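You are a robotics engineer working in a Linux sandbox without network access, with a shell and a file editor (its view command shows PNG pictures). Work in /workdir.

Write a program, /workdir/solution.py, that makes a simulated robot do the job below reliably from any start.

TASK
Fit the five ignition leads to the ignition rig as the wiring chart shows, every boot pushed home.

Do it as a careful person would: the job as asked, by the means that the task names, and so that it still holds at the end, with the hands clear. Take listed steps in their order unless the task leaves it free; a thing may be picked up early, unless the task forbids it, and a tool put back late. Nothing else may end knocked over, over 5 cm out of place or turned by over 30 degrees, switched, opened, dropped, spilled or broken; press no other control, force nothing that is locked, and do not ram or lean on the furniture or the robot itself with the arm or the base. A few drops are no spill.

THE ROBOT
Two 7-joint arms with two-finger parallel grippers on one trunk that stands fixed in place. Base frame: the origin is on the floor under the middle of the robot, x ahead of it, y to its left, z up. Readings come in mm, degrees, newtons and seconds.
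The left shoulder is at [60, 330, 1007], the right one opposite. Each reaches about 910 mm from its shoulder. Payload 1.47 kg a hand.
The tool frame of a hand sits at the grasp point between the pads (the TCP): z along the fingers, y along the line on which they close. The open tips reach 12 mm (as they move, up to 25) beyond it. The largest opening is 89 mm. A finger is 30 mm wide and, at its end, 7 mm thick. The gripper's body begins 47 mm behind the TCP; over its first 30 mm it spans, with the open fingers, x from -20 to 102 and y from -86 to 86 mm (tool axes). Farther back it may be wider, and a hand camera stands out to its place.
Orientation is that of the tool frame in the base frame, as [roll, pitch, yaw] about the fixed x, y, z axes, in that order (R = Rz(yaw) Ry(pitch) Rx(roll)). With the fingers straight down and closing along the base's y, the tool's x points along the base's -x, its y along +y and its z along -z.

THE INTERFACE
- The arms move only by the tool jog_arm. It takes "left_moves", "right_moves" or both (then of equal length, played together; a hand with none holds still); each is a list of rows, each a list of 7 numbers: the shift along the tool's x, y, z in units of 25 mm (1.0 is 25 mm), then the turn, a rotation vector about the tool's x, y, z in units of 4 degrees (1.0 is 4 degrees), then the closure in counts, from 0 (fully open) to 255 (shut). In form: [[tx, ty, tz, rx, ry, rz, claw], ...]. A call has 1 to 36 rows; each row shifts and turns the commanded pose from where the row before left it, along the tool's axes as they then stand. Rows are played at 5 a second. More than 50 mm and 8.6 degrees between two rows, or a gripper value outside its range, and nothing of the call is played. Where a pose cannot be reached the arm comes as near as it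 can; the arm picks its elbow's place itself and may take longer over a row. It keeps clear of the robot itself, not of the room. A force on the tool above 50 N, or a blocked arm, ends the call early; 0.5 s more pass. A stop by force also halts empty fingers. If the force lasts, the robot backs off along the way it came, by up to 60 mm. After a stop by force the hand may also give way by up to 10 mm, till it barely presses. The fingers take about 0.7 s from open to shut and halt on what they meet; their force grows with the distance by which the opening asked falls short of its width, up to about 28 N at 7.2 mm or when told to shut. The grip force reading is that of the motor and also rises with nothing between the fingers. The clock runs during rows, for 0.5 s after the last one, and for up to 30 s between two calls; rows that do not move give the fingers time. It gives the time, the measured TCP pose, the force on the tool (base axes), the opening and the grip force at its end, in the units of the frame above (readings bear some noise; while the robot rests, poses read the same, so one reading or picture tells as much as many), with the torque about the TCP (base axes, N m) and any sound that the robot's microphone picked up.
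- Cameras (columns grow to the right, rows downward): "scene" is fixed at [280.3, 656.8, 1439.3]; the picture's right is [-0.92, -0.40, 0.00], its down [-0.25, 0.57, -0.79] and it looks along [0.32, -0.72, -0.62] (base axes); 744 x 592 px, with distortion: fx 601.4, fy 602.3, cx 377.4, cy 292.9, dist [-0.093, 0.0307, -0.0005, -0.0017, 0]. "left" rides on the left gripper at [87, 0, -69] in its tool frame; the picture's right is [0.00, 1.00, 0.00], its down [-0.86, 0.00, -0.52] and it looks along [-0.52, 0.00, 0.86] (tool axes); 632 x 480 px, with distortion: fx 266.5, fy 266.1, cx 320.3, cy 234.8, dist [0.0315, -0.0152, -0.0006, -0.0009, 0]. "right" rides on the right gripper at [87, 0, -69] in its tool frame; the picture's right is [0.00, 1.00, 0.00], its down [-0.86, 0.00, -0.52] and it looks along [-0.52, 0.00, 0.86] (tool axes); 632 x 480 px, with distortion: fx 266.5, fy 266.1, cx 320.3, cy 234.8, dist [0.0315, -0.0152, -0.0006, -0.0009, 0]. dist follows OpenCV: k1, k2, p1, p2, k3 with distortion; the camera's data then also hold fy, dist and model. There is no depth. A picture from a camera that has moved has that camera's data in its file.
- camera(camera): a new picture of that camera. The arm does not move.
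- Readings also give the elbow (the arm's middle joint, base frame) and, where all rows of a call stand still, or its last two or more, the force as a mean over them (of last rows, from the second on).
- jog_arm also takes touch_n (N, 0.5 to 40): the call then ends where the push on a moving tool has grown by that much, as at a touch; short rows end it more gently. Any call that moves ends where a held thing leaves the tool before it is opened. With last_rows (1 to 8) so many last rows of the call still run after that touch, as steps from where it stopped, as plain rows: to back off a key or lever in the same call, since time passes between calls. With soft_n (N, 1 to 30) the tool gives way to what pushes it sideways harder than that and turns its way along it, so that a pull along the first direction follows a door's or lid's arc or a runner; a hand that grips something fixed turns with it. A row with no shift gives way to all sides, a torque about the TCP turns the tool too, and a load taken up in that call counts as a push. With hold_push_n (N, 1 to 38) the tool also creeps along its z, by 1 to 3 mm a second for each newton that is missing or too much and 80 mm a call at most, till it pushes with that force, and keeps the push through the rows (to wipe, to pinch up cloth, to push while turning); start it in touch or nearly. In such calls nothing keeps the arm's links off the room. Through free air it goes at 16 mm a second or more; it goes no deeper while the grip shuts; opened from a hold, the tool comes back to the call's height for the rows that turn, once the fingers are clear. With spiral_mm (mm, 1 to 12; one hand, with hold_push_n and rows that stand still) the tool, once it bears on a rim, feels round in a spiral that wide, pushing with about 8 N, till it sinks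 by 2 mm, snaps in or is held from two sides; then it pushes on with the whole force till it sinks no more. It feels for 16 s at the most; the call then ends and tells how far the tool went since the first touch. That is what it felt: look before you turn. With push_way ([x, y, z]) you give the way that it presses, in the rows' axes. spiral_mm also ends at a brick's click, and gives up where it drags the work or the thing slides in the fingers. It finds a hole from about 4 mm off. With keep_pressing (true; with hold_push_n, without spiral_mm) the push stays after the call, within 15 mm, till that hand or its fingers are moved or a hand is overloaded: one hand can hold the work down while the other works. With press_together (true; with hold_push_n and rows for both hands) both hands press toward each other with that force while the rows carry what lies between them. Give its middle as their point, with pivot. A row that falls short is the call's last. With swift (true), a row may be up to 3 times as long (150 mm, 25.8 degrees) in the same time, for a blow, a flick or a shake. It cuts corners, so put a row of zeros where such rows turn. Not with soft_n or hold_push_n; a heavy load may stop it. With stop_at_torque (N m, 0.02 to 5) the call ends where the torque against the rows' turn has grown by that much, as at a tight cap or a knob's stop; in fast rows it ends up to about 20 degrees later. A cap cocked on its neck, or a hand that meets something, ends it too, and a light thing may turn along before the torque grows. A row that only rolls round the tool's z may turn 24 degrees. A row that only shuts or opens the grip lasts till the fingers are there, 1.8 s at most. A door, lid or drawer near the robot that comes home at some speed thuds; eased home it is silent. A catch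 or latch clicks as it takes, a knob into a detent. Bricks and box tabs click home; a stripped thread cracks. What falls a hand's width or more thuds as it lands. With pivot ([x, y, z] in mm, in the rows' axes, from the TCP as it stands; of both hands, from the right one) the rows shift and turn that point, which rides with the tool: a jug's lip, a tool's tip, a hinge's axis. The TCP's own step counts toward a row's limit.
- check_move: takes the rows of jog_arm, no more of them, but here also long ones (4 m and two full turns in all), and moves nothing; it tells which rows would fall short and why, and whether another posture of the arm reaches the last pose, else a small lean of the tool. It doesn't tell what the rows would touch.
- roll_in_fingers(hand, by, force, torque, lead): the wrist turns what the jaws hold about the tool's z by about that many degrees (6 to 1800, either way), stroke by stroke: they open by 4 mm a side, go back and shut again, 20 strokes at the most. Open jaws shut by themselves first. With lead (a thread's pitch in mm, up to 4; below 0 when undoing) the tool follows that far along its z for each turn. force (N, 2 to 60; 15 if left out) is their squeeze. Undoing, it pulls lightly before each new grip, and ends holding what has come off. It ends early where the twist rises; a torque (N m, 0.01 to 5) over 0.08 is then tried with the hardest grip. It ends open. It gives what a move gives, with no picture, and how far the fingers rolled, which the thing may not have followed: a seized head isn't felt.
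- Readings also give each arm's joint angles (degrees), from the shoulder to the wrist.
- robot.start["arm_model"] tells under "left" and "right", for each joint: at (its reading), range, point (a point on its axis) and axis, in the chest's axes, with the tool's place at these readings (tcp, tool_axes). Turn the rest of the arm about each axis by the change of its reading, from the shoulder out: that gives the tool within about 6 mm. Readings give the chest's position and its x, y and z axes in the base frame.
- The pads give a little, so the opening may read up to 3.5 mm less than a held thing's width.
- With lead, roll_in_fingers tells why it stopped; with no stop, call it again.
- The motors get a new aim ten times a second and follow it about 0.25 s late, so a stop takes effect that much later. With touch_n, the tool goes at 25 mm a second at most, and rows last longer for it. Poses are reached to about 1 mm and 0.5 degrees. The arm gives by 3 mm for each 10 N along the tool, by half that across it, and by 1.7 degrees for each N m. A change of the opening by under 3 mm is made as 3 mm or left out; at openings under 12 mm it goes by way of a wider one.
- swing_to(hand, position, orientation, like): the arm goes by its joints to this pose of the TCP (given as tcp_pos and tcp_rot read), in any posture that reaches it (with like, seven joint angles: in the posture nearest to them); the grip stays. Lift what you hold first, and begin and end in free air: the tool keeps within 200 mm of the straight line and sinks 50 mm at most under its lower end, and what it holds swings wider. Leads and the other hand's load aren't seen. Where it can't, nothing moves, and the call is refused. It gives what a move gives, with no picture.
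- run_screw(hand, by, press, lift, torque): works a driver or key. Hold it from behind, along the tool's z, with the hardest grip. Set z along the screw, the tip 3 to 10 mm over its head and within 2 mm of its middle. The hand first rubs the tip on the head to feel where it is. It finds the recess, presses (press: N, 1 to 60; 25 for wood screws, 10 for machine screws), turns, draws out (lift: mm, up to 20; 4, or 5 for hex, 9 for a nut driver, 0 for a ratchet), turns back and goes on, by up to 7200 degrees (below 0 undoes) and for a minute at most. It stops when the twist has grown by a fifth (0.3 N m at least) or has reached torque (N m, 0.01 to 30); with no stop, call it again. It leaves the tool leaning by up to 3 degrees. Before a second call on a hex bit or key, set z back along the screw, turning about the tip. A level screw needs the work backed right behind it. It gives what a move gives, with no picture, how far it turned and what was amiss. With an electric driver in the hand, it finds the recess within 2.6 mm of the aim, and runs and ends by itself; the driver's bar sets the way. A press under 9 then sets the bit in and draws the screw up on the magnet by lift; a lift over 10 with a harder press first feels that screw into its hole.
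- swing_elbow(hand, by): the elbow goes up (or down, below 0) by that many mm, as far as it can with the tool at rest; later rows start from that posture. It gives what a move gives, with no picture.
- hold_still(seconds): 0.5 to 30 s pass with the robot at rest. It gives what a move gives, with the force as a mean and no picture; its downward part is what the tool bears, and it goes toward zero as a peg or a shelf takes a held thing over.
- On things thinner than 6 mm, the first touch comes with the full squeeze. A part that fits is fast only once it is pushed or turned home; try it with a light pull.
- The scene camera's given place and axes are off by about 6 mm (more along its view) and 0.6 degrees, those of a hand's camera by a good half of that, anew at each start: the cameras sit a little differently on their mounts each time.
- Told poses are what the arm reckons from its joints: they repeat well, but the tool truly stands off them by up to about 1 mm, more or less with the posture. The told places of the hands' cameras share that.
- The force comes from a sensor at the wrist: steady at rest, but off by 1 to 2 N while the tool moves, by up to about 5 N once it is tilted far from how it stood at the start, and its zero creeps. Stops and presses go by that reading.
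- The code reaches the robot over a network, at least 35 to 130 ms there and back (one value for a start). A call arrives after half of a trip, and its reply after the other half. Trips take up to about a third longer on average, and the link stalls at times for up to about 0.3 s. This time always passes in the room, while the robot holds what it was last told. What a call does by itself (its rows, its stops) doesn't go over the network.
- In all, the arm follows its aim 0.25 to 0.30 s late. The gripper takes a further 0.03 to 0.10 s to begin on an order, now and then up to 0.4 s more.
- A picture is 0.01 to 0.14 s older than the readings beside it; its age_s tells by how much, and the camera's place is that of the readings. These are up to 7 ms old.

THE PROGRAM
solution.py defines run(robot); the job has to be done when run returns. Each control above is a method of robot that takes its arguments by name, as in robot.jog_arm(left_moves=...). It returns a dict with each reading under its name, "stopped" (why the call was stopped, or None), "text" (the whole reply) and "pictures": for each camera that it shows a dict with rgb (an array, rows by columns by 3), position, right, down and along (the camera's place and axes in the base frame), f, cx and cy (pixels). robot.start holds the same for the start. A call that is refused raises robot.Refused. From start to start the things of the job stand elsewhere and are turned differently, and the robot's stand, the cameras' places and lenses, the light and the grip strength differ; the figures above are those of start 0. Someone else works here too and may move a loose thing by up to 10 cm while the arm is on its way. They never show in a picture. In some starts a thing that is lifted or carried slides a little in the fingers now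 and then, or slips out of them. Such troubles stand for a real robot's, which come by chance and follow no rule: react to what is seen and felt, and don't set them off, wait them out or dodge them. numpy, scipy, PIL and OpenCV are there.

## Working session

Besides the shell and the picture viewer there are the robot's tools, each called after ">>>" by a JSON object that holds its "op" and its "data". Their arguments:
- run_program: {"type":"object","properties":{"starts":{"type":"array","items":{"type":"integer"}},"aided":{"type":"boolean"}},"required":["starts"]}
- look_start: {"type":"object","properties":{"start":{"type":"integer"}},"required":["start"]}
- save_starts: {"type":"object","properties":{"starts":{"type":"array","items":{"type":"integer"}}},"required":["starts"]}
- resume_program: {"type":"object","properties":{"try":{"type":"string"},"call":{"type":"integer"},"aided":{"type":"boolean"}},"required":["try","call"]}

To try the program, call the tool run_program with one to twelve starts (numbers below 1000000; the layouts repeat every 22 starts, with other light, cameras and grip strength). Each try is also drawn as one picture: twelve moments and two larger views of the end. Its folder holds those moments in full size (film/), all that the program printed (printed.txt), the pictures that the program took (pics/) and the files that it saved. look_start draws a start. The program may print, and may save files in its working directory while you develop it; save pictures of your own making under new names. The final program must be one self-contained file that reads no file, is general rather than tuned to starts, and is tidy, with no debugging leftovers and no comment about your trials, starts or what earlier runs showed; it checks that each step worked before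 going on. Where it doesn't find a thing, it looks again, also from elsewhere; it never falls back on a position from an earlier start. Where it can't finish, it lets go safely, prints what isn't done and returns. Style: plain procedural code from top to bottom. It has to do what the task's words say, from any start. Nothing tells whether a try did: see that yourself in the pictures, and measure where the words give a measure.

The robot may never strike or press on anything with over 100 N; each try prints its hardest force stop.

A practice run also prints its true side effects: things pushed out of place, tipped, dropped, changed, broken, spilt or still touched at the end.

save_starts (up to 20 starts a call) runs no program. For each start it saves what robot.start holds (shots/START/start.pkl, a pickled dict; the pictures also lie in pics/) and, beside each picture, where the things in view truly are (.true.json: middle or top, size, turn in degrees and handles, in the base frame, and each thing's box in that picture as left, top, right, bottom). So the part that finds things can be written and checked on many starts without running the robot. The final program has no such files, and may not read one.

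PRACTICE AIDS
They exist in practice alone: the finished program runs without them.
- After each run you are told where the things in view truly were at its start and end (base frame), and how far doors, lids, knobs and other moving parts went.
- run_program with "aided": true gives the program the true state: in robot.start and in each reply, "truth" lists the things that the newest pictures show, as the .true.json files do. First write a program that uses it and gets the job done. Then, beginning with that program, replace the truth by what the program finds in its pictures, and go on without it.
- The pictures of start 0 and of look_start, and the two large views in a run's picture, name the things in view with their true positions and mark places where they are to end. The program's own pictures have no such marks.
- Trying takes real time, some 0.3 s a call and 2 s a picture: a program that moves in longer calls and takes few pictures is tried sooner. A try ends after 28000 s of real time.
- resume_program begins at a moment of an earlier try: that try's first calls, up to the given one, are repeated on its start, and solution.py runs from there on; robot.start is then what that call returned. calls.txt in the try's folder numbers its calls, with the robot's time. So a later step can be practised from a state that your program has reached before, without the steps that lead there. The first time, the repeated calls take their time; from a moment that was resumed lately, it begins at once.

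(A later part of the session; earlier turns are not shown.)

View /workdir/v/m1.png

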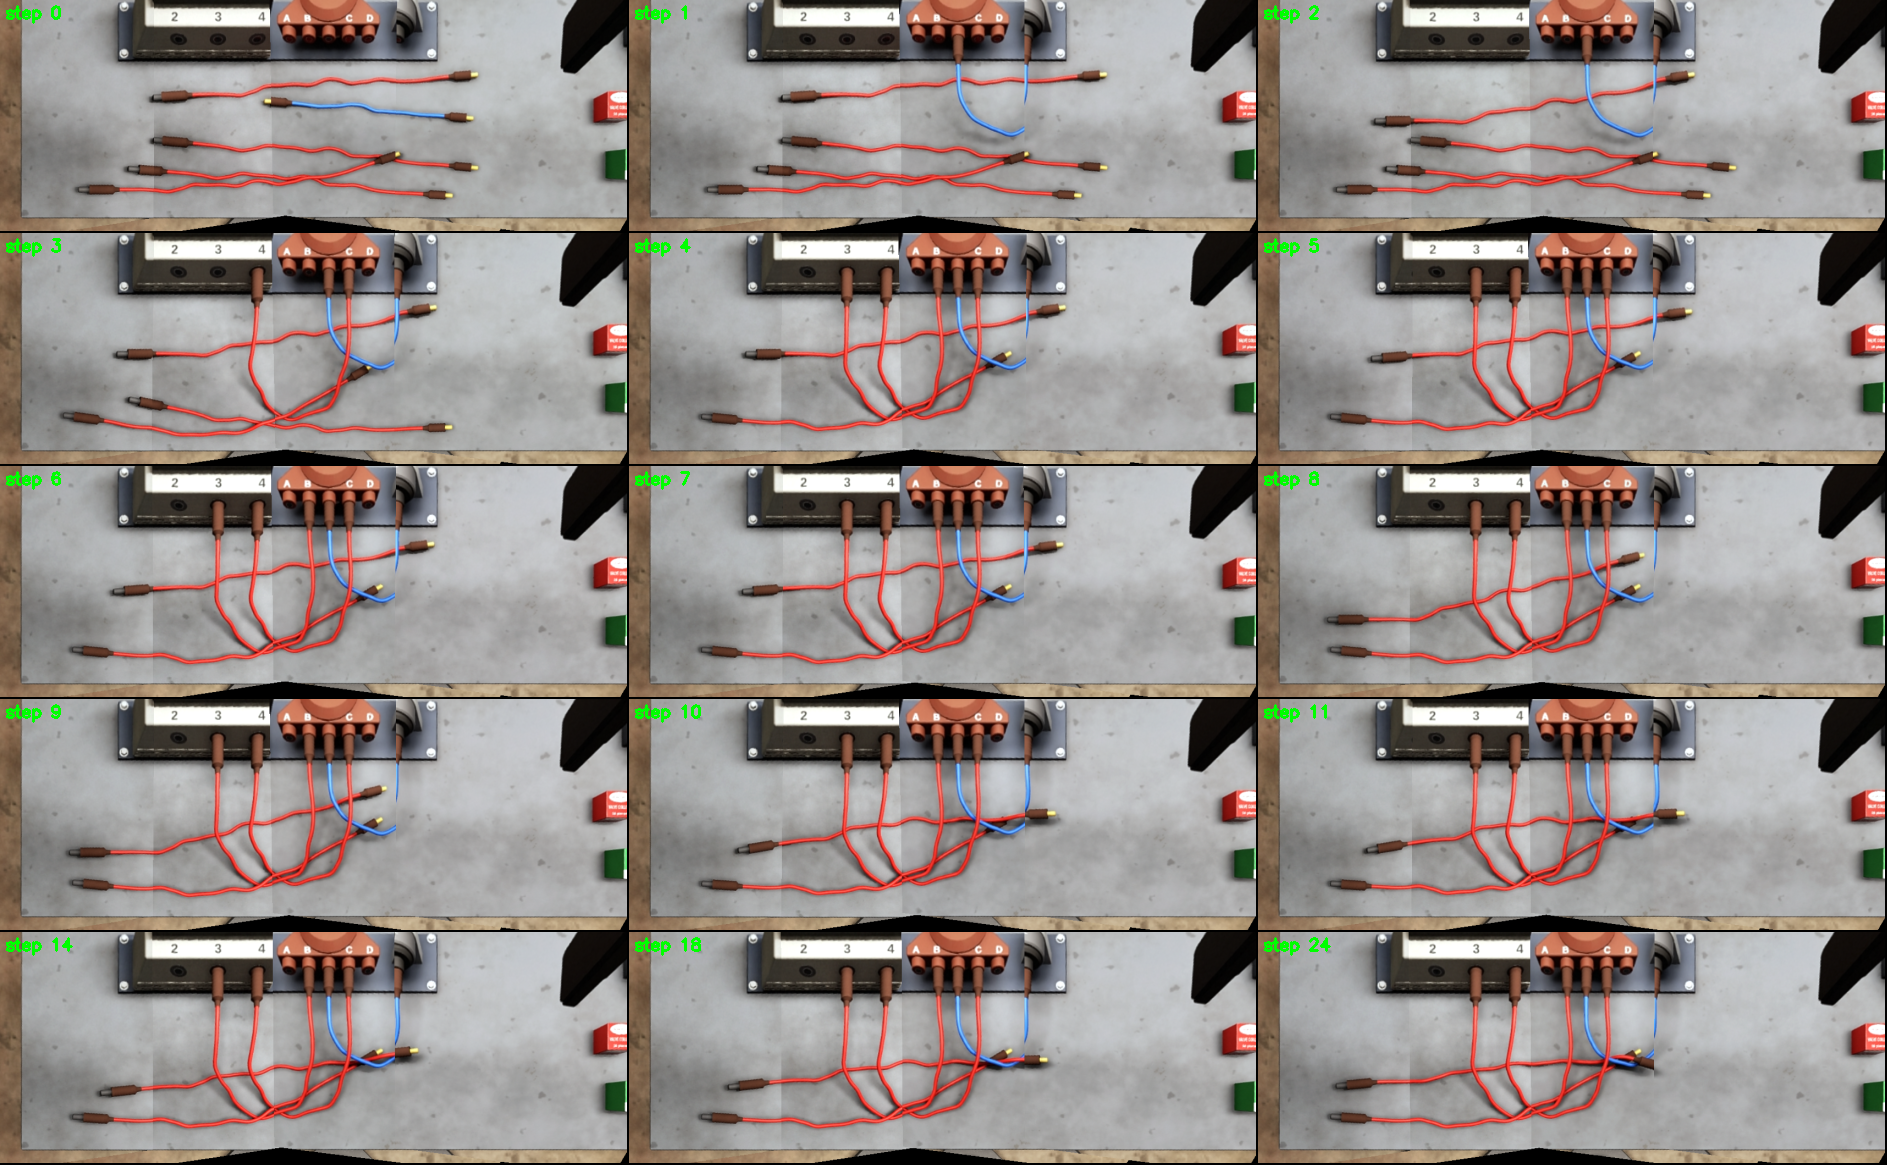

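```bash
cd /workdir && ls src dev runs | head -120 && wc -l src/* && cat src/a_head.py src/b_geom.py
```

```text
dev:
E25.pkl
base.py
crop.py
e1.py
e2.py
e3.py
e4.py
e5.py
e6.py
layouts.pkl
lib.py
mont.py
sheet.py
sumlog.sh
surveys.py
t1.py
t10.py
t11.py
t12.py
t13.py
t14.py
t15.py
t16.py
t17.py
t18.py
t19.py
t2.py
t20.py
t21.py
t22.py
t3.py
t4.py
t5.py
t6.py
t7.py
t8.py
t9.py
u.py

runs:
003_start3
004_start3
005_start3
006_start3
007_start25
008_start44
008_start57
008_start61
009_start44
009_start61
010_start45
010_start46
010_start47
010_start48
010_start49
010_start50
010_start51
010_start52
010_start53
010_start54
011_start55
011_start56
011_start57
011_start58
011_start59
011_start60
011_start62
011_start63
011_start64
011_start65
012_start47
013_start53
013_start56
014_start47
014_start48
014_start53
014_start56
014_start57
014_start65

src:
a_head.py
b_geom.py
c_rig.py
d_chart.py
e_leads.py
f_move.py
g_setup.py
h_plan.py
i_hands.py
j_run.py
z_dev.py
   60 src/a_head.py
  115 src/b_geom.py
   90 src/c_rig.py
   36 src/d_chart.py
  164 src/e_leads.py
  116 src/f_move.py
   66 src/g_setup.py
  151 src/h_plan.py
  208 src/i_hands.py
  101 src/j_run.py
   72 src/z_dev.py
 1179 total
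"""Fit the five ignition leads to the ignition rig as its wiring chart shows.

Lengths are in mm and angles in degrees. A pose is a pair (place, axes). Unless said otherwise, all is in the
rig's frame: its origin is the mouth of the distributor's middle tower, x points into the rig, y left and z up.
"""
import itertools
from collections import Counter
from types import SimpleNamespace

import cv2
import numpy as np
from scipy.optimize import least_squares, linear_sum_assignment, minimize
from scipy.spatial.transform import Rotation

AHEAD, LEFT, UP = np.eye(3)

# The robot.
HANDS = ("left", "right")
SIDE = {"left": 1.0, "right": -1.0}
CAMERA_MOUNT = np.array([87.0, 0.0, -69.0])
CAMERA_AXIS = np.array([-0.518, 0.0, 0.855])
FULL_OPENING = 88.8
FINGER_LENGTH, FINGER_WIDTH, FINGER_THICKNESS = 25.0, 30.0, 7.0
SHOULDER = np.array([60.0, 330.0, 1007.0])
EASY_JOINTS = [0.0, 15.0, 0.0, 100.0, 0.0, 80.0, -165.0]
WRIST_BEHIND, WRIST_OFFSET, WRIST_REACH = 247.0, 76.0, 649.0

# The rig: where the sockets lie along its front, and how far the bench is below them.
SOCKETS = {"1": 325.0, "2": 265.0, "3": 205.0, "4": 145.0, "A": 60.0, "B": 30.0,
           "middle": 0.0, "C": -30.0, "D": -60.0, "coil": -140.0}
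CAP_CENTRE = np.array([54.0, 0.0, 20.0])
BENCH = -59.2
CHART_CENTRE, CHART_LEAN = np.array([260.0, 100.0, 75.0]), 22.0
RIG_BOXES = [([0, -180, -60], [140, 385, -52]), ([0, 115, -60], [140, 355, 26]), ([20, 115, -60], [140, 355, 54]),
             ([0, -72, -60], [140, 72, 28]), ([0, -170, -60], [140, -110, 31])]
FIRST_GUESS = np.array([640.0, -65.0, 798.0])
CARRY_HEIGHT = 45.0

# The leads: a boot's radius, and how far its parts lie ahead of its centre.
LONG = SimpleNamespace(radius=9.0, tip=33.0, front=13.5, rear=-29.0, tail=-41.5, grip=-11.0)
SHORT = SimpleNamespace(radius=8.0, tip=22.5, front=10.0, rear=-19.0, tail=-31.0, grip=-10.0)
CABLE = SimpleNamespace(radius=3.5, grip=0.0)
CABLE_LENGTH = {"red": 470.0, "blue": 279.0}

# Colours, against the bench's grey: hue, its tolerance and the least saturation.
COLOURS = {"brown": (35.0, 17.0, 0.28), "brass": (85.0, 27.0, 0.3), "red": (3.0, 15.0, 0.5), "blue": (222.0, 25.0, 0.35)}
BROWN, BRASS, RED, BLUE = range(4)
CHANNEL = {"red": RED, "blue": BLUE}

# The map of the bench has cells of 1 mm.
MAP_X, MAP_Y = np.arange(-310.0, 110.0), np.arange(-540.0, 600.0)
MAP_HEIGHT = BENCH + 7.0


class Setback(Exception):
    """A step did not work, but another try may."""


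class Stuck(Exception):
    """The job cannot be carried on."""


# ---------------------------------------------------------------- geometry

def length(v):
    return np.linalg.norm(v, axis=-1)


def unit(v):
    return v / np.maximum(length(v), 1e-9)[..., None]


def wrap(angle):
    return (angle + 180.0) % 360.0 - 180.0


def ramp(value, low, high):
    return np.clip((value - low) / (high - low), 0.0, 1.0)


def grid(xs, ys, zs):
    return np.stack(np.meshgrid(xs, ys, zs, indexing="ij"), -1).squeeze()


def direction(heading, pitch=0.0):
    h, p = np.broadcast_arrays(np.radians(heading), np.radians(pitch))
    return np.stack([np.cos(h) * np.cos(p), np.sin(h) * np.cos(p), np.sin(p)], -1)


def heading_of(v):
    return np.degrees(np.arctan2(v[..., 1], v[..., 0]))


def turn_about_z(angle):
    return Rotation.from_euler("z", angle, degrees=True).as_matrix()


def tool_axes(heading, lean=0.0, roll=0.0):
    """Fingers down with the camera behind them, leaned forward and rolled to the right about the heading."""
    return Rotation.from_euler("ZXY", [heading, roll, -lean], degrees=True).as_matrix() @ np.diag([-1.0, 1.0, -1.0])


def angle_between(axes, other):
    return float(np.degrees(Rotation.from_matrix(axes.T @ other).magnitude()))


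def compose(frame, pose):
    """A pose that is given in a frame, as seen from outside that frame."""
    return frame[0] + frame[1] @ pose[0], frame[1] @ pose[1]


def relative(frame, pose):
    """A pose as seen from a frame."""
    return frame[1].T @ (pose[0] - frame[0]), frame[1].T @ pose[1]


def shifted(pose, shift):
    return pose[0] + shift, pose[1]


def mouth(socket):
    return SOCKETS[socket] * LEFT


# ---------------------------------------------------------------- pictures

def view_of(picture, error, rig):
    """A picture with its camera's pose in the rig's frame, corrected by the camera's mounting error."""
    told = np.asarray(picture["position"]), np.stack([picture["right"], picture["down"], picture["along"]], 1)
    place, axes = relative(rig, compose(told, (error[:3], Rotation.from_rotvec(error[3:], degrees=True).as_matrix())))
    return SimpleNamespace(rgb=picture["rgb"], place=place, axes=axes, focal=np.array([picture["f"], picture["fy"]]),
                           centre=np.array([picture["cx"], picture["cy"]]), dist=np.asarray(picture["dist"], float))


def project(view, points):
    """Pixels of points; those behind or far beside the camera land outside the picture."""
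    q = (points - view.place) @ view.axes
    depth = np.maximum(q[..., 2], 1.0)
    x, y = np.clip(q[..., 0] / depth, -1.6, 1.6), np.clip(q[..., 1] / depth, -1.3, 1.3)
    k1, k2, p1, p2, _ = view.dist
    r2 = x * x + y * y
    gain = 1 + k1 * r2 + k2 * r2 * r2
    u = x * gain + 2 * p1 * x * y + p2 * (r2 + 2 * x * x)
    v = y * gain + p1 * (r2 + 2 * y * y) + 2 * p2 * x * y
    return np.stack([u, v], -1) * view.focal + view.centre


def in_picture(view, points, margin=0.0):
    pixels = project(view, points)
    return np.all((pixels >= margin) & (pixels <= np.array(view.rgb.shape[1::-1]) - 1 - margin), -1)


def sample(image, pixels):
    """Values of an image at a two-dimensional array of pixels."""
    return cv2.remap(image, pixels.astype(np.float32), None, cv2.INTER_LINEAR)


def blurred(image, sigma):
    return cv2.GaussianBlur(image.astype(np.float32), (0, 0), sigma)


def bench_colour(view):
    """The colour of the bench's grey top in this picture."""
    points = grid(np.arange(-270.0, 0.0, 4.0), np.arange(-460.0, 520.0, 4.0), [BENCH])
    colours = sample(view.rgb, project(view, points)).reshape(-1, 3).astype(np.float32)
    colours = colours[colours.min(1) > np.maximum(40.0, 0.7 * colours.max(1))]
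    return np.median(colours, 0) if len(colours) > 30 else np.full(3, 160.0, np.float32)


def colour_shares(rgb, grey):
    """How far each pixel shows each of the COLOURS, from 0 to 1."""
    red, green, blue = np.moveaxis(np.log(blurred(rgb, 0.6) / grey + 0.03), -1, 0)
    hue, saturation = np.degrees(np.arctan2(green - blue, red - green)), np.hypot(green - blue, red - green)
    return np.dstack([ramp(tolerance - np.abs(wrap(hue - middle)), -4.0, 4.0) * ramp(saturation, least - 0.15, least + 0.15)
                      for middle, tolerance, least in COLOURS.values()]).astype(np.float32)
```

```bash
cd /workdir && cat src/c_rig.py src/d_chart.py src/e_leads.py
```

```text
# ---------------------------------------------------------------- seeing the rig

def find_cap(view):
    """Where the rig's origin lies, judged by the distributor's round orange cap; None if that is not in view."""
    points = grid(np.arange(-240.0, 260.0, 3.0), np.arange(-340.0, 360.0, 3.0), [CAP_CENTRE[2]])
    red, green, blue = np.moveaxis(sample(view.rgb, project(view, points)) / bench_colour(view), -1, 0)
    orange = (red > 1.3 * green) & (red < 3.3 * green) & (red > 0.55) & (green < 1.9 * blue)
    x, y = np.mgrid[-63:64:3, -63:64:3]
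    cap, around = np.hypot(x, y) < 38, (np.hypot(x, y) > 48) & (np.hypot(x, y) < 63) & (x > -10)
    score = cv2.filter2D(orange.astype(np.float32), -1, (cap / cap.sum() - around / around.sum()).astype(np.float32))
    return points[np.unravel_index(score.argmax(), score.shape)] - CAP_CENTRE if score.max() > 0.5 else None


def ring_match(view, socket, reach, cell):
    """How well the light ring round a socket's mouth fits at shifts (y, z) of up to reach."""
    inner, outer = (6.1, 7.4) if socket.isdigit() else (4.0, 5.2)
    half, shifts = int((outer + 2.5) / cell), int(reach / cell)
    radius = np.hypot(*np.mgrid[-half:half + 1, -half:half + 1]) * cell
    disc = (radius < outer + 2.5).astype(np.float32)
    pattern = blurred(np.select([radius < inner, radius < outer], [0.1, 1.0], 0.3), 0.45 / cell)
    pattern = disc * (pattern - np.average(pattern, weights=disc))
    span = np.arange(-half - shifts, half + shifts + 1) * cell
    patch = sample(view.rgb, project(view, grid([0.0], SOCKETS[socket] + span, span)))
    grey = np.sqrt(patch[..., 1:].astype(np.float32).mean(-1) + 5.0)
    product, total, squares = (cv2.matchTemplate(image, kernel, cv2.TM_CCORR) for image, kernel in
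                               ((grey, pattern / np.linalg.norm(pattern)), (grey, disc), (grey * grey, disc)))
    return product / np.sqrt(np.maximum(squares - total * total / disc.sum(), 0.02 * disc.sum()))


def best_shift(match, cell):
    peak = np.array(np.unravel_index(match.argmax(), match.shape))
    return np.r_[0.0, (peak - (len(match) - 1) / 2) * cell]


def find_rings(picture, error, rig, depths, headings=(0.0,)):
    """Pixels of the socket rings in a picture, and the rig's pose as this picture alone suggests it."""
    sockets = [s for s in SOCKETS if in_picture(view_of(picture, error, rig), mouth(s), 25)]
    if not sockets:
        return {}, rig
    best, best_rig = -1.0, rig
    for depth, heading in itertools.product(depths, headings):
        trial = compose(rig, (depth * AHEAD, turn_about_z(heading)))
        view = view_of(picture, error, trial)
        total = sum(np.maximum(cv2.dilate(ring_match(view, s, 22.0, 0.6), np.ones((3, 3))), 0) ** 3 for s in sockets)
        if total.max() > best:
            best, best_rig = total.max(), compose(trial, (best_shift(total, 0.6), np.eye(3)))
    view, rings = view_of(picture, error, best_rig), {}
    for socket in sockets:
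        match = ring_match(view, socket, 3.0, 0.2)
        if match.max() > 0.72 and np.abs(best_shift(match, 0.2)).max() < 2.9:
            rings[socket] = project(view, mouth(socket) + best_shift(match, 0.2))
    return rings, best_rig


def adjust(job, sightings):
    """Fit the rig's pose and the cameras' mounting errors to the rings seen. Gives the usual miss in pixels."""
    spread = np.tile([4.0, 4.0, 6.0, 0.4, 0.4, 0.4], 2)

    def misses(x):
        rows = []
        for hand, picture, rings in sightings:
            view = view_of(picture, x[4:10] if hand == "left" else x[10:], (x[:3], turn_about_z(x[3])))
            rows += [project(view, mouth(s)) - pixel for s, pixel in rings.items()]
        return np.r_[np.ravel(rows) / 0.5, x[4:] / spread]

    start = np.r_[job.rig[0], heading_of(job.rig[1] @ AHEAD), job.camera_error["left"], job.camera_error["right"]]
    fit = least_squares(misses, start, loss="soft_l1", f_scale=1.5)
    job.rig = fit.x[:3], turn_about_z(fit.x[3])
    job.camera_error = {"left": fit.x[4:10], "right": fit.x[10:]}
    return 0.5 * float(np.median(np.abs(fit.fun[:-12])))


def kind_for(socket):
    return LONG if socket.isdigit() else SHORT


def standing_out(views, socket):
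    """How far the boot in a socket stands out beyond home, judged by where its cable begins; None if there is none."""
    kind, view = kind_for(socket), min(views, key=lambda view: length(view.place - mouth(socket)))
    body = mouth(socket) + grid(np.arange(-28.0, -15.0), np.arange(-6.0, 7.0), [4.0])
    if sample(view.shares, project(view, body))[..., BROWN].mean() < 0.2:
        return None
    outs = np.arange(-8.0, 20.0, 0.25)
    top = mouth(socket) + CABLE.radius * unit((view.place - mouth(socket)) * [0.0, 1.0, 1.0])
    line = top + grid(kind.tail - kind.front - outs, [-1.5, 0.0, 1.5], [0.0])
    colours = sample(view.rgb, project(view, line)).mean(1)
    change = length(colours - colours[:12].mean(0))
    return outs[np.argmax(change > 0.5 * change.max())]


def level_stretches(view, heading):
    """The ends (left, right) of the level red lines on a chart that stands behind the rig, turned by heading."""
    cell = 0.5
    sheet = grid([0.0], np.arange(380.0, -380.0, -cell), np.arange(80.0, -170.0, -cell)).transpose(1, 0, 2)
    axes = Rotation.from_euler("ZY", [heading, CHART_LEAN], degrees=True).as_matrix()
    pixels = project(view, CHART_CENTRE + sheet @ axes.T)
    red, green, blue = np.moveaxis(sample(view.rgb, pixels) / bench_colour(view), -1, 0).astype(np.float32)
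    paper = cv2.morphologyEx(blue, cv2.MORPH_CLOSE, np.ones((15, 1)))
    ink = (paper > 0.7) & (green < 0.85 * paper) & (red > 1.25 * green) & (green < 1.3 * blue)
    level = cv2.morphologyEx(ink.astype(np.uint8), cv2.MORPH_OPEN, np.ones((1, 17)))
    level = cv2.morphologyEx(level, cv2.MORPH_CLOSE, np.ones((1, 29)))
    if 'save' in globals(): save('dbg%d' % heading, (level * 155 + ink * 100).astype(np.uint8))  #DEV
    return [(x * cell, (x + width) * cell) for x, y, width, height, _ in cv2.connectedComponentsWithStats(level)[2][1:]
            if width * cell > 45 and height < 10 + 0.08 * width and ink[y:y + height, x:x + width].any(0).mean() > 0.85]


def wiring_in(view):
    """The pairs (tower, cylinder) that the chart's red wires join, or None if they cannot be made out.

    Each wire drops from a cylinder, runs level and rises to a tower. The chart is drawn to scale, so the ends
    of the level stretches have to be spaced like the sockets.
    """
    places = np.array([SOCKETS[socket] for socket in "1234ABCD"])
    for heading in (0.0, 7.0, -7.0, 14.0, -14.0):
        wires = level_stretches(view, heading)
        if len(wires) != 4:
            continue
        ends = np.sort(np.ravel(wires))
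        miss = np.abs(np.polyval(np.polyfit(ends, places, 1), ends) - places).max()
        pairs = ["1234ABCD"[np.sum(ends < right)] + "1234ABCD"[np.sum(ends < left)] for left, right in wires]
        log('chart', heading, round(miss, 1), pairs)  #DEV
        if miss < 9.0 and all(tower.isalpha() and cylinder.isdigit() for tower, cylinder in pairs):
            return sorted(map(tuple, pairs))
    return None


# ---------------------------------------------------------------- seeing the leads

def bench_map(views):
    """The colour shares on the bench as seen from above, each cell from the camera that is nearest over it."""
    points = grid(MAP_X, MAP_Y, [MAP_HEIGHT])
    shares, nearest = np.zeros(points.shape[:2] + (4,), np.float32), np.full(points.shape[:2], np.inf)
    for view in views:
        distance = np.where(in_picture(view, points, 2), length(points - view.place), np.inf)
        shares[distance < nearest] = sample(view.shares, project(view, points))[distance < nearest]
        nearest = np.minimum(distance, nearest)
    return shares


def cells_of(points):
    """Row and column of points on the map of the bench."""
    return (np.clip(np.rint(points[..., 0] - MAP_X[0]), 0, len(MAP_X) - 1).astype(int),
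            np.clip(np.rint(points[..., 1] - MAP_Y[0]), 0, len(MAP_Y) - 1).astype(int))


def patch_mean(image, centres, headings, alongs, acrosses):
    """The mean of a map over points that are laid out along and across each heading from its centre."""
    offsets = grid(alongs, acrosses, [0.0]).reshape(-1, 3)
    points = (centres[..., None, :] + offsets[:, :1] * direction(headings)[..., None, :]
              + offsets[:, 1:2] * direction(headings + 90.0)[..., None, :])
    return image[cells_of(points)].mean(-1)


def boot_scores(shares, kind, centres, headings):
    """How much the map looks like a boot of this kind at each place, up to about 1."""
    brown, cable = shares[..., BROWN], shares[..., RED] + shares[..., BLUE]
    body = np.linspace(kind.rear + 2, kind.front - 2, 7)
    nose = np.linspace(kind.front + 3, kind.front + 10, 3)
    neck = np.linspace(kind.tail + 2, kind.rear - 5, 2)
    brass = patch_mean(shares[..., BRASS], centres, headings, nose, [-1.5, 1.5])
    return (0.55 * patch_mean(brown, centres, headings, body, np.linspace(2.5 - kind.radius, kind.radius - 2.5, 3))
            + 0.12 * patch_mean(brown, centres, headings, neck, [-1.5, 1.5])
            + 0.18 * patch_mean(cable, centres, headings, kind.tail - np.array([3.0, 6.0, 10.0]), [-1.0, 1.0])
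            + 0.15 * (brass if kind == SHORT else 1.0 - 2.0 * brass)
            - 0.25 * patch_mean(brown, centres, headings, nose, [-4.0, 0.0, 4.0])
            - 0.15 * patch_mean(brown, centres, headings, neck, [-7.5, 7.5])
            - 0.3 * patch_mean(brown, centres, headings, body, [-kind.radius - 2.5, kind.radius + 2.5]))


def find_boots(shares):
    """The loose boots on a map of the bench."""
    points = grid(MAP_X, MAP_Y, [MAP_HEIGHT])
    solid = (cv2.blur(shares[..., BROWN], (9, 9)) > 0.4) & (cv2.blur(shares[..., BROWN], (51, 51)) < 0.7)
    solid &= (points[..., 0] < 5.0) | (points[..., 1] < -190.0) | (points[..., 1] > 395.0)
    centres, headings = points[::2, ::2][solid[::2, ::2]], np.arange(-180.0, 180.0, 6.0)
    scores = np.array([[boot_scores(shares, kind, centres, np.full(len(centres), heading)) for heading in headings]
                       for kind in (LONG, SHORT)])
    boots = []
    while scores.size and scores.max() > 0.62:
        kind, heading, centre = np.unravel_index(scores.argmax(), scores.shape)
        boot = SimpleNamespace(kind=(LONG, SHORT)[kind], centre=centres[centre].copy(), heading=headings[heading], pitch=0.0)
        boot.centre[2] = BENCH + boot.kind.radius
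        behind = boot.kind.tail - np.arange(2.0, 9.0)
        boot.colour = max(CHANNEL, key=lambda colour: patch_mean(
            shares[..., CHANNEL[colour]], boot.centre, boot.heading, behind, [-1.0, 1.0]))
        boot.score = scores.max()  #DEV
        boots.append(boot)
        along, across, _ = ((centres - boot.centre) @ turn_about_z(boot.heading)).T
        scores[..., (along > boot.kind.tail) & (along < boot.kind.tip) & (np.abs(across) < 11)] = 0.0
    return boots


def point_on(boot, along):
    return boot.centre + along * direction(boot.heading, boot.pitch)


def tail_of(boot):
    return point_on(boot, boot.kind.tail)


def trace_cable(shares, boot, others):
    """Follow a boot's cable over the map. Gives the cheapest way (cost, points) to each other boot, and to none."""
    step, wanted = 6.0, CABLE_LENGTH[boot.colour]
    own = blurred(shares[..., CHANNEL[boot.colour]], 1.3)
    toll = (1.0 - own) * (1.0 - 0.6 * np.clip(blurred(shares.sum(-1), 1.3) - own, 0.0, 1.0))
    bends = np.array([0.0, -5.0, 5.0, -11.0, 11.0, -19.0, 19.0])
    paths, headings, costs = tail_of(boot)[None, None], np.array([boot.heading + 180.0]), np.zeros(1)
    ways = [(np.inf, None)] * len(others)
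    for count in range(1, int(wanted / step) + 7):
        headings = (headings[:, None] + bends).ravel()
        ends = np.repeat(paths[:, -1], len(bends), 0) + step * direction(headings)
        costs = (costs[:, None] + (bends / 30.0) ** 2).ravel() + toll[cells_of(ends)]
        order = np.argsort(costs)
        states = np.c_[ends[:, :2] / 3.0, headings / 12.0].round() @ [1e6, 1e3, 1.0]
        best = order[np.sort(np.unique(states[order], return_index=True)[1])[:1000]]
        paths = np.concatenate([paths[best // len(bends)], ends[best, None]], 1)
        headings, costs = headings[best], costs[best]
        for index, other in enumerate(others):
            totals = (costs + ((count * step - wanted) / 8.0) ** 2 + (length(paths[:, -1] - tail_of(other)) / 5.0) ** 2
                      + (wrap(headings - other.heading) / 25.0) ** 2)
            if totals.min() < ways[index][0]:
                ways[index] = totals.min(), paths[totals.argmin()]
        if count == int(wanted / step):
            open_way = costs[0], paths[0]
    return ways, open_way


def pair_up(shares, boots, wrong_pairs):
    """Group the boots into leads, each with its ends by the hand that is to fit them and its cable from left to right."""
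    red = [boot for boot in boots if boot.colour == "red"]
    blue = sorted((boot for boot in boots if boot.colour == "blue" and boot.kind == SHORT), key=lambda boot: -boot.centre[1])
    split = 1 if len(blue) > 1 else sum(boot.heading > 0.0 for boot in blue)
    leads = []
    for lefts, rights in (([b for b in red if b.kind == LONG], [b for b in red if b.kind == SHORT]), (blue[:split], blue[split:])):
        traced = [trace_cable(shares, boot, rights) for boot in lefts]
        costs = np.full((len(lefts), len(rights)), 60.0)
        for row, column in np.ndindex(costs.shape):
            pair = np.array([lefts[row].centre, rights[column].centre])
            if all(length(pair - wrong).max() > 15.0 for wrong in wrong_pairs):
                costs[row, column] = min(traced[row][0][column][0], 60.0)
        partners = {row: column for row, column in zip(*linear_sum_assignment(costs)) if costs[row, column] < 60.0}
        for row, boot in enumerate(lefts):
            ends = {"left": boot, "right": rights[partners[row]]} if row in partners else {"left": boot}
            cost, path = traced[row][0][partners[row]] if row in partners else traced[row][1]
            leads.append(SimpleNamespace(colour=boot.colour, ends=ends, path=path, cost=cost))
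        for column, boot in enumerate(rights):
            if column not in partners.values():
                cost, path = trace_cable(shares, boot, [])[1]
                leads.append(SimpleNamespace(colour=boot.colour, ends={"right": boot}, path=path[::-1], cost=cost))
    return leads


def outline(view, boot):
    """Points just inside and just outside the outline of a boot's brown rubber, as this view sees it."""
    kind, axis = boot.kind, direction(boot.heading, boot.pitch)
    across = unit(np.cross(axis, view.place - boot.centre))
    facing = np.cross(across, axis)
    sides = [(along, kind.radius - 0.5) for along in np.linspace(kind.rear + 2, kind.front - 2, 8)]
    sides += [(kind.tail + 2.5, 4.0), (kind.tail + 6.0, 4.3)]
    arcs = [(kind.front, kind.radius - 0.5, angle, 1.0) for angle in np.radians([-50, -33, -17, 0, 17, 33, 50])]
    arcs += [(kind.tail, CABLE.radius, angle, -1.0) for angle in np.radians([-40, -20, 0, 20, 40])]
    rows = [(along * axis + sign * radius * across, sign * across) for along, radius in sides for sign in (-1, 1)]
    rows += [(along * axis + radius * (np.cos(angle) * facing + np.sin(angle) * across), sign * axis)
             for along, radius, angle, sign in arcs]
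    points, normals = map(np.array, zip(*rows))
    return boot.centre + np.stack([points - 1.2 * normals, points + 1.2 * normals])


def refine_boot(views, boot):
    """The boot's pose that fits its outline best in all these views, with the quality of that fit up to 1."""
    def placed(x):
        return SimpleNamespace(kind=boot.kind, colour=boot.colour, centre=boot.centre + x[:3],
                               heading=boot.heading + 2.0 * x[3], pitch=boot.pitch + 2.0 * x[4])

    def misfit(x, images):
        total = 0.0
        for view, image in zip(views, images):
            inside, outside = sample(image, project(view, outline(view, placed(x))))
            total += np.mean(inside - outside) / len(views)
        return 0.0005 * (x[2] ** 2 + x[4] ** 2) - total

    x = np.zeros(5)
    for sigma, reach in ((3.0, 3.0), (0.8, 1.0)):
        images = [blurred(view.shares[..., BROWN], sigma) for view in views]
        fit = minimize(misfit, x, args=(images,), method="Nelder-Mead",
                       options={"initial_simplex": np.vstack([x, x + reach * np.eye(5)]), "xatol": 0.05, "fatol": 0.001})
        x = fit.x
    return placed(x), -fit.fun
```

```bash
cd /workdir && cat src/f_move.py src/g_setup.py src/h_plan.py
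```

```text
# ---------------------------------------------------------------- moving the arms

def pose_of(job, hand):
    rotation = Rotation.from_euler("xyz", job.reading[hand + "_tcp_rot"], degrees=True)
    return relative(job.rig, (np.array(job.reading[hand + "_tcp_pos"], float), rotation.as_matrix()))


def force_on(job, hand):
    return job.rig[1].T @ np.array(job.reading[hand + "_contact_force"], float)


def rows_between(start, goal, shares, opening):
    """Rows that lead along a straight line from one pose to another, one row between two shares."""
    turn = Rotation.from_matrix(start[1].T @ goal[1]).as_rotvec()
    claw = 255.0 * (1.0 - opening / FULL_OPENING)
    rows = []
    for a, b in zip(shares[:-1], shares[1:]):
        shift = (start[1] @ Rotation.from_rotvec(turn * a).as_matrix()).T @ (goal[0] - start[0]) * (b - a)
        rows.append([float(v) for v in (*shift / 25.0, *np.degrees(turn) * (b - a) / 4.0, claw)])
    return rows


def play(job, rows, **options):
    """Play rows for one hand or both. True if nothing stopped them; a Setback if a hand lost what it held."""
    for first in range(0, max(map(len, rows.values())), 36):
        job.reading = job.robot.jog_arm(**{hand + "_moves": rows[hand][first:first + 36] for hand in rows}, **options)
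        trace(job, rows, options)  #DEV
        lost = [hand for hand, grasp in job.held.items() if job.reading[hand + "_width"] < 0.8 * grasp.part.kind.radius]
        for hand in lost:
            del job.held[hand]
        if lost:
            raise Setback(f"the lead slipped out of the {lost[0]} hand")
        if job.reading["stopped"]:
            return False
    return True


def try_move(job, goals, step=45.0, rest=0, **options):
    """Move hands together, each straight to its goal. True if they got there."""
    starts = {hand: pose_of(job, hand) for hand in goals}
    count = max(max(length(goals[hand][0] - place) / step, angle_between(axes, goals[hand][1]) / 8.0)
                for hand, (place, axes) in starts.items())
    weights = np.r_[0.4, np.ones(int(np.ceil(count))), 0.4] if count > 1 else np.ones(1)
    shares = np.r_[0.0, np.cumsum(weights) / weights.sum(), np.ones(rest)]
    rows = {hand: rows_between(starts[hand], goals[hand], shares, job.opening[hand]) for hand in goals}
    return play(job, rows, **options) and all(
        length(pose_of(job, hand)[0] - place) < 8.0 and angle_between(pose_of(job, hand)[1], axes) < 4.0
        for hand, (place, axes) in goals.items())


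def move(job, goals, **options):
    if not try_move(job, goals, **options):
        raise Setback(job.reading["stopped"] or "an arm fell short of its goal")


def nudge(job, hand, shift, **options):
    return try_move(job, {hand: shifted(pose_of(job, hand), shift)}, **options)


def set_opening(job, hand, opening):
    job.opening[hand] = opening
    nudge(job, hand, np.zeros(3), rest=1)


def swing(job, hand, pose):
    """Bring an empty hand that is in free air to a pose, with its arm's joints far from their ends."""
    place, axes = compose(job.rig, pose)
    try:
        job.reading = job.robot.swing_to(hand=hand, position=place.tolist(), like=EASY_JOINTS,
                                         orientation=Rotation.from_matrix(axes).as_euler("xyz", degrees=True).tolist())
        trace(job, [hand], {})  #DEV
    except job.robot.Refused as refusal:  #DEV
        log('REFUSED', refusal); try_move(job, {hand: pose})  #DEV
    except job.robot.Refused:
        try_move(job, {hand: pose})


def withdraw(job, hand):
    """Draw an empty hand back along its fingers, lift it over the rig and take it to its resting pose."""
    if pose_of(job, hand)[0][2] < 50.0:
        nudge(job, hand, -28.0 * pose_of(job, hand)[1][:, 2], step=15.0)
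    if pose_of(job, hand)[0][2] < 45.0:
        nudge(job, hand, (60.0 - pose_of(job, hand)[0][2]) * UP, step=25.0)
    job.opening[hand] = FULL_OPENING
    arrived = try_move(job, {hand: resting_pose(hand)})
    joints = job.reading[hand + "_joint angles"]
    if not arrived or abs(joints[2]) > 45.0 or joints[6] > 0.0:
        swing(job, hand, resting_pose(hand))


def look(job, hand):
    view = view_of(take_picture(job, hand), job.camera_error[hand], job.rig)
    view.shares = colour_shares(view.rgb, bench_colour(view))
    return view


def take_picture(job, hand):
    return keep(job, hand, job.robot.camera(camera=hand))  #DEV
    return job.robot.camera(camera=hand)["pictures"][hand]


def pose_looking_at(target, axes, distance):
    """The tool pose whose camera has the target in the middle of its picture."""
    return target - axes @ (CAMERA_MOUNT + distance * CAMERA_AXIS), axes


def pose_over(hand, x, y):
    """The tool pose whose camera looks down on the bench from high over this spot."""
    axes = tool_axes(8.0 * SIDE[hand], -8.0)
    return np.array([x, y, 271.0]) - axes @ CAMERA_MOUNT, axes


def resting_pose(hand):
    return pose_over(hand, -200.0, 100.0 + 330.0 * SIDE[hand])


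# ---------------------------------------------------------------- getting to know the place

def find_rig(job):
    """Find the distributor from above and make sure of it by the rings of its towers."""
    for hand in HANDS:
        swing(job, hand, shifted(resting_pose(hand), 40.0 * UP))
    for x, y in ((-120.0, -5.0), (-80.0, -185.0), (-80.0, 145.0), (0.0, -35.0), (-200.0, -35.0)):
        try_move(job, {"right": (np.array([x, y, 232.0]), tool_axes(0.0, 20.0))}, rest=1)
        origin = find_cap(look(job, "right"))
        if origin is None:
            continue
        try_move(job, {"right": pose_looking_at(origin + mouth("C"), tool_axes(0.0, 22.0), 205.0)}, rest=2)
        picture = take_picture(job, "right")
        rings, rig = find_rings(picture, job.camera_error["right"], compose(job.rig, (origin, np.eye(3))),
                                np.arange(-20.0, 21.0, 2.5), np.arange(-9.0, 10.0, 3.0))
        log('guess', origin, rig[0], list(rings))  #DEV
        if len(rings) >= 4:
            job.rig = rig
            return [("right", picture, rings)]
    raise Stuck("the ignition rig was not found")


def calibrate(job, sightings):
    """Look at the sockets from several sides with each hand; this places the rig and the cameras exactly."""
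    for hand, along in (("right", -30.0), ("left", 235.0)):
        side, good = SIDE[hand], 0
        for heading, lean, roll, distance in ((0, 12, 25, 195), (0, 38, 0, 150), (25, 25, 0, 165), (0, 12, -22, 200),
                                              (0, 8, 0, 185), (12, 30, 15, 180), (0, 25, -12, 180), (0, 20, 0, 175)):
            axes = tool_axes(side * heading, lean, side * roll)
            try_move(job, {hand: pose_looking_at(along * LEFT, axes, distance)}, rest=2)
            picture = take_picture(job, hand)
            rings, _ = find_rings(picture, job.camera_error[hand], job.rig, np.arange(-12.0, 13.0, 2.0))
            if len(rings) >= 3:
                sightings.append((hand, picture, rings))
                good += 1
                miss = adjust(job, sightings)
                log(hand, list(rings), round(miss, 2), job.rig[0].round(1), job.camera_error[hand].round(2))  #DEV
                if good >= 5 and miss < 0.6:
                    break
        withdraw(job, hand)
        if good < 3:
            raise Stuck(f"the {hand} hand's camera does not see the rig's sockets")


def read_chart(job):
    """The pairs (tower, cylinder) that the red leads are to join."""
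    for x, y, z, lean in ((40, 110, 200, 45), (10, 20, 200, 50), (10, 160, 220, 45), (-40, 80, 180, 55), (60, 60, 230, 35)):
        try_move(job, {"right": (np.array([x, y, z], float), tool_axes(0.0, lean))}, rest=1)
        wiring = wiring_in(look(job, "right"))
        if wiring:
            return wiring
    raise Stuck("the wiring chart could not be read")


def survey(job):
    """Pictures of the whole bench, taken with both hands."""
    views = []
    for hand in HANDS:
        withdraw(job, hand)
    for hand in HANDS:
        for y in (110.0, 330.0):
            try_move(job, {hand: pose_over(hand, -200.0, 100.0 + y * SIDE[hand])}, rest=1)
            views.append(look(job, hand))
    return views


# ---------------------------------------------------------------- choosing how to hold

def reach_to_spare(job, hand, pose):
    """How much farther the arm could stretch at this pose."""
    place, axes = pose
    wrist = job.rig[0] + (place - WRIST_BEHIND * axes[:, 2]) @ job.rig[1].T - SHOULDER * [1.0, SIDE[hand], 1.0]
    along = wrist @ job.rig[1] @ axes[:, 2]
    return WRIST_REACH - np.hypot(along, np.sqrt(length(wrist) ** 2 - along ** 2) - WRIST_OFFSET)


def gripper_points(opening):
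    """Points on the gripper's outline in the tool's frame: fingers and their links, camera and motor."""
    levels = np.arange(-60.0, 26.0, 5.0)
    widths = opening / 2 + np.interp(levels, [-53, -43, -35, -25, -10, 5, 25], [53, 49, 35, 28, 15, 8, 7])
    parts = [grid(np.linspace(-1, 1, 5) * (15.0 if z > -15 else 20.0), [-width, width], [z]) for z, width in zip(levels, widths)]
    parts += [grid(np.linspace(20, 102, 7), np.linspace(-30, 30, 5), [-47.0]), grid([-50.0], np.linspace(-35, 35, 6), [-70.0, -110.0])]
    return np.vstack([part.reshape(-1, 3) for part in parts])


def clearance(pose, opening, sockets):
    """How far the gripper stays from the rig and from boots that sit in these sockets."""
    boxes = RIG_BOXES + [(mouth(socket) + [-45, -8, -60], mouth(socket) + [0, 8, 7]) for socket in sockets]
    points = pose[0] + gripper_points(opening) @ pose[1].T
    return min(length(np.maximum(np.maximum(low - points, points - high), 0.0)).min() for low, high in boxes)


def draw_path(image, points, value, thickness):
    cv2.polylines(image, [np.stack(cells_of(points)[::-1], -1).astype(np.int32)], False, value, thickness)


def clutter_map(shares, boots):
    """Where something lies on the bench, from 0 to 1."""
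    clutter = ramp(shares.sum(-1), 0.3, 0.7)
    for boot in boots:
        draw_path(clutter, point_on(boot, np.array([[boot.kind.front], [boot.kind.tip - 5.0]])), 1.0, 11)
    return clutter


def grasp_on(part, along, lean, roll):
    """A grasp on a boot or a piece of cable, as deep as the bench allows. Its offset is the part's centre in the tool's frame."""
    axes, point = tool_axes(part.heading, lean + part.pitch, roll), point_on(part, along)
    opening = 2 * part.kind.radius + 7.0
    lowest = FINGER_LENGTH * axes[2, 2] - np.abs(axes[2]) @ [9.0, opening / 2 + FINGER_THICKNESS, 0.0]
    place = point - axes[:, 2] * max(15.0, (BENCH + 1.2 - point[2] - lowest) / -axes[2, 2])
    return SimpleNamespace(part=part, along=along, lean=lean, roll=roll, opening=opening,
                           pose=(place, axes), offset=(part.centre - place) @ axes)


def pose_holding(grasp, centre, heading, roll=0.0):
    """The tool pose that puts the held part level at this place."""
    axes = tool_axes(heading, grasp.lean, roll)
    return centre - axes @ grasp.offset, axes


def home_pose(job, hand, grasp, socket):
    """The most upright tool pose with the held boot home in this socket; None if the arm cannot get there."""
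    for roll in np.arange(0.0, 41.0, 4.0):
        pose = pose_holding(grasp, mouth(socket) - grasp.part.kind.front * AHEAD, 0.0, -SIDE[hand] * roll)
        if reach_to_spare(job, hand, pose) > 20.0 and clearance(pose, grasp.opening - 4.0, job.seated - {socket}) > 0.5:
            return pose
    return None


def fingers_fit(grasp, clutter):
    part = grasp.part
    beside = np.outer([-1.0, 1.0], part.kind.radius + np.array([5.0, 7.5, 10.0])).ravel()
    return patch_mean(clutter, part.centre, part.heading, grasp.along + np.arange(-15.0, 16.0, 2.0), beside) < 0.025


def best_grasp(job, hand, part, clutter, socket=None):
    """The best way for a hand to take a part, or None. Given a socket, it has to serve for pushing the boot in there."""
    if abs(wrap(part.heading - 78.0 * SIDE[hand])) > 90.0:
        return None
    if socket:
        options = itertools.product([0.0, -4.0], [0.0, 5.0, 10.0, 15.0], [0.0, -7.0, 7.0, -14.0, 14.0])
    elif part.kind == CABLE:
        options = [(0.0, 0.0, 0.0)]
    else:
        options = itertools.product([0.0, -8.0, 9.0, 18.0], [0.0, 10.0], [0.0, -10.0, 10.0, -20.0, 20.0, -28.0, 28.0])
    for shift, lean, roll in sorted(options, key=lambda option: np.abs(option) @ [1.0, 1.5, 1.0]):
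        grasp = grasp_on(part, part.kind.grip + shift, lean, roll)
        if (fingers_fit(grasp, clutter) and reach_to_spare(job, hand, grasp.pose) > 15.0
                and clearance(grasp.pose, grasp.opening, job.seated) > 3.0 and (not socket or home_pose(job, hand, grasp, socket))):
            return grasp
    return None


# ---------------------------------------------------------------- choosing where to move a lead that lies badly

def awkwardness(job, hand, centres, headings, clutter):
    """How badly a boot would lie for this hand at each of these places; 0 is best."""
    x, y, _ = np.moveaxis(centres, -1, 0)
    bounds = (ramp(x, -90.0, -10.0) + ramp(-x, 240.0, 280.0) + ramp(y, 460.0, 510.0) + ramp(-y, 350.0, 420.0)
              + ramp(np.abs(wrap(headings - 85.0 * SIDE[hand])), 35.0, 85.0)
              + ramp(-reach_to_spare(job, hand, (centres + 18.0 * UP, tool_axes(0.0))), -40.0, 80.0))
    return 4.0 * bounds + sum(10.0 * patch_mean(clutter, centres, headings, np.arange(-35.0, 26.0, 5.0), np.arange(-side, side + 1, 3.0))
                              for side in (21.0, 33.0))


def dragged(chain, index, goals):
    """Where the points of a rope end up when one of them is drawn straight to each of the goals."""
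    points = np.repeat(chain[None], len(goals), 0)
    links = [(i, i + 1) for i in range(index, len(chain) - 1)] + [(i, i - 1) for i in range(index, 0, -1)]
    for share in np.linspace(0.05, 1.0, 20):
        points[:, index] = chain[index] + share * (goals - chain[index])
        for leader, follower in links:
            way = points[:, follower] - points[:, leader]
            points[:, follower] = points[:, leader] + unit(way) * np.minimum(length(way), length(chain[follower] - chain[leader]))[:, None]
    return points


def failures_at(job, part):
    return sum(length(part.centre[:2] - place[:2]) < 12.0 for place in job.failures)


def shifts_of(job, lead, ready, clutter):
    """Ways (cost, hand, grasp, goal) to drag a loose lead so that both its boots lie free, not only those that are ready."""
    tips = [lead.ends[hand].centre if hand in lead.ends else lead.path[end] for hand, end in zip(HANDS, (0, -1))]
    chain = np.vstack([tips[0], lead.path[3:-3:6], tips[1]]) * [1.0, 1.0, 0.0] + (BENCH + CABLE.radius) * UP
    others = clutter.copy()
    draw_path(others, lead.path, 0.0, 13)
    for boot in lead.ends.values():
        draw_path(others, point_on(boot, np.array([[boot.kind.tail], [boot.kind.tip]])), 0.0, 25)
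    holds = [(hand, 0 if hand == "left" else len(chain) - 1, boot) for hand, boot in lead.ends.items()]
    for index, hand in itertools.product(range(1, len(chain) - 1), HANDS):
        way = SIDE[hand] * (lead.path[6 * index - 5] - lead.path[6 * index - 1])
        holds.append((hand, index, SimpleNamespace(kind=CABLE, colour=lead.colour, centre=chain[index], heading=heading_of(way), pitch=0.0)))
    goals = grid(np.arange(-260.0, -89.0, 10.0), np.arange(-380.0, 481.0, 20.0), [chain[0, 2]]).reshape(-1, 3)
    for hand, index, part in holds:
        grasp = best_grasp(job, hand, part, clutter)
        if grasp is None:
            continue
        points = dragged(chain, index, goals)
        costs = (length(goals - part.centre) / 250.0 + abs(grasp.roll) / 40.0 + 2.0 * failures_at(job, part) + 1.5 * (part.kind == CABLE)
                 + 3.0 * ramp(length(np.diff(chain, axis=0)).sum() - length(points[:, 0] - points[:, -1]), 25.0, 120.0)
                 + 100.0 * (reach_to_spare(job, hand, (goals + 120.0 * UP, tool_axes(0.0))) < 15.0))
        for side, end, inner in (("left", 0, 1), ("right", -1, -2)):
            held = index == end % len(chain)
            headings = np.full(len(goals), 90.0 * SIDE[side]) if held else heading_of(points[:, end] - points[:, inner])
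            costs += np.where(length(points[:, end] - chain[end]) < (8.0 if side in ready else 30.0), 0.0 if side in ready else 9.0,
                              awkwardness(job, side, points[:, end], headings, others) + (0.0 if held else 1.0))
        yield costs.min(), hand, grasp, goals[costs.argmin()]


def spot_aside(job, hand, colour):
    """A free place for the end of a lead, within its cable's length of the sockets that its other end may sit in."""
    ys = {"red": 110.0, "blue": -60.0}[colour] + SIDE[hand] * (CABLE_LENGTH[colour] / 2 + np.array([-30.0, -10.0, 10.0]))
    spots = grid(np.arange(-210.0, -89.0, 10.0), ys, [BENCH]).reshape(-1, 3)
    return spots[awkwardness(job, hand, spots, np.full(len(spots), 90.0 * SIDE[hand]), job.clutter).argmin()]
```

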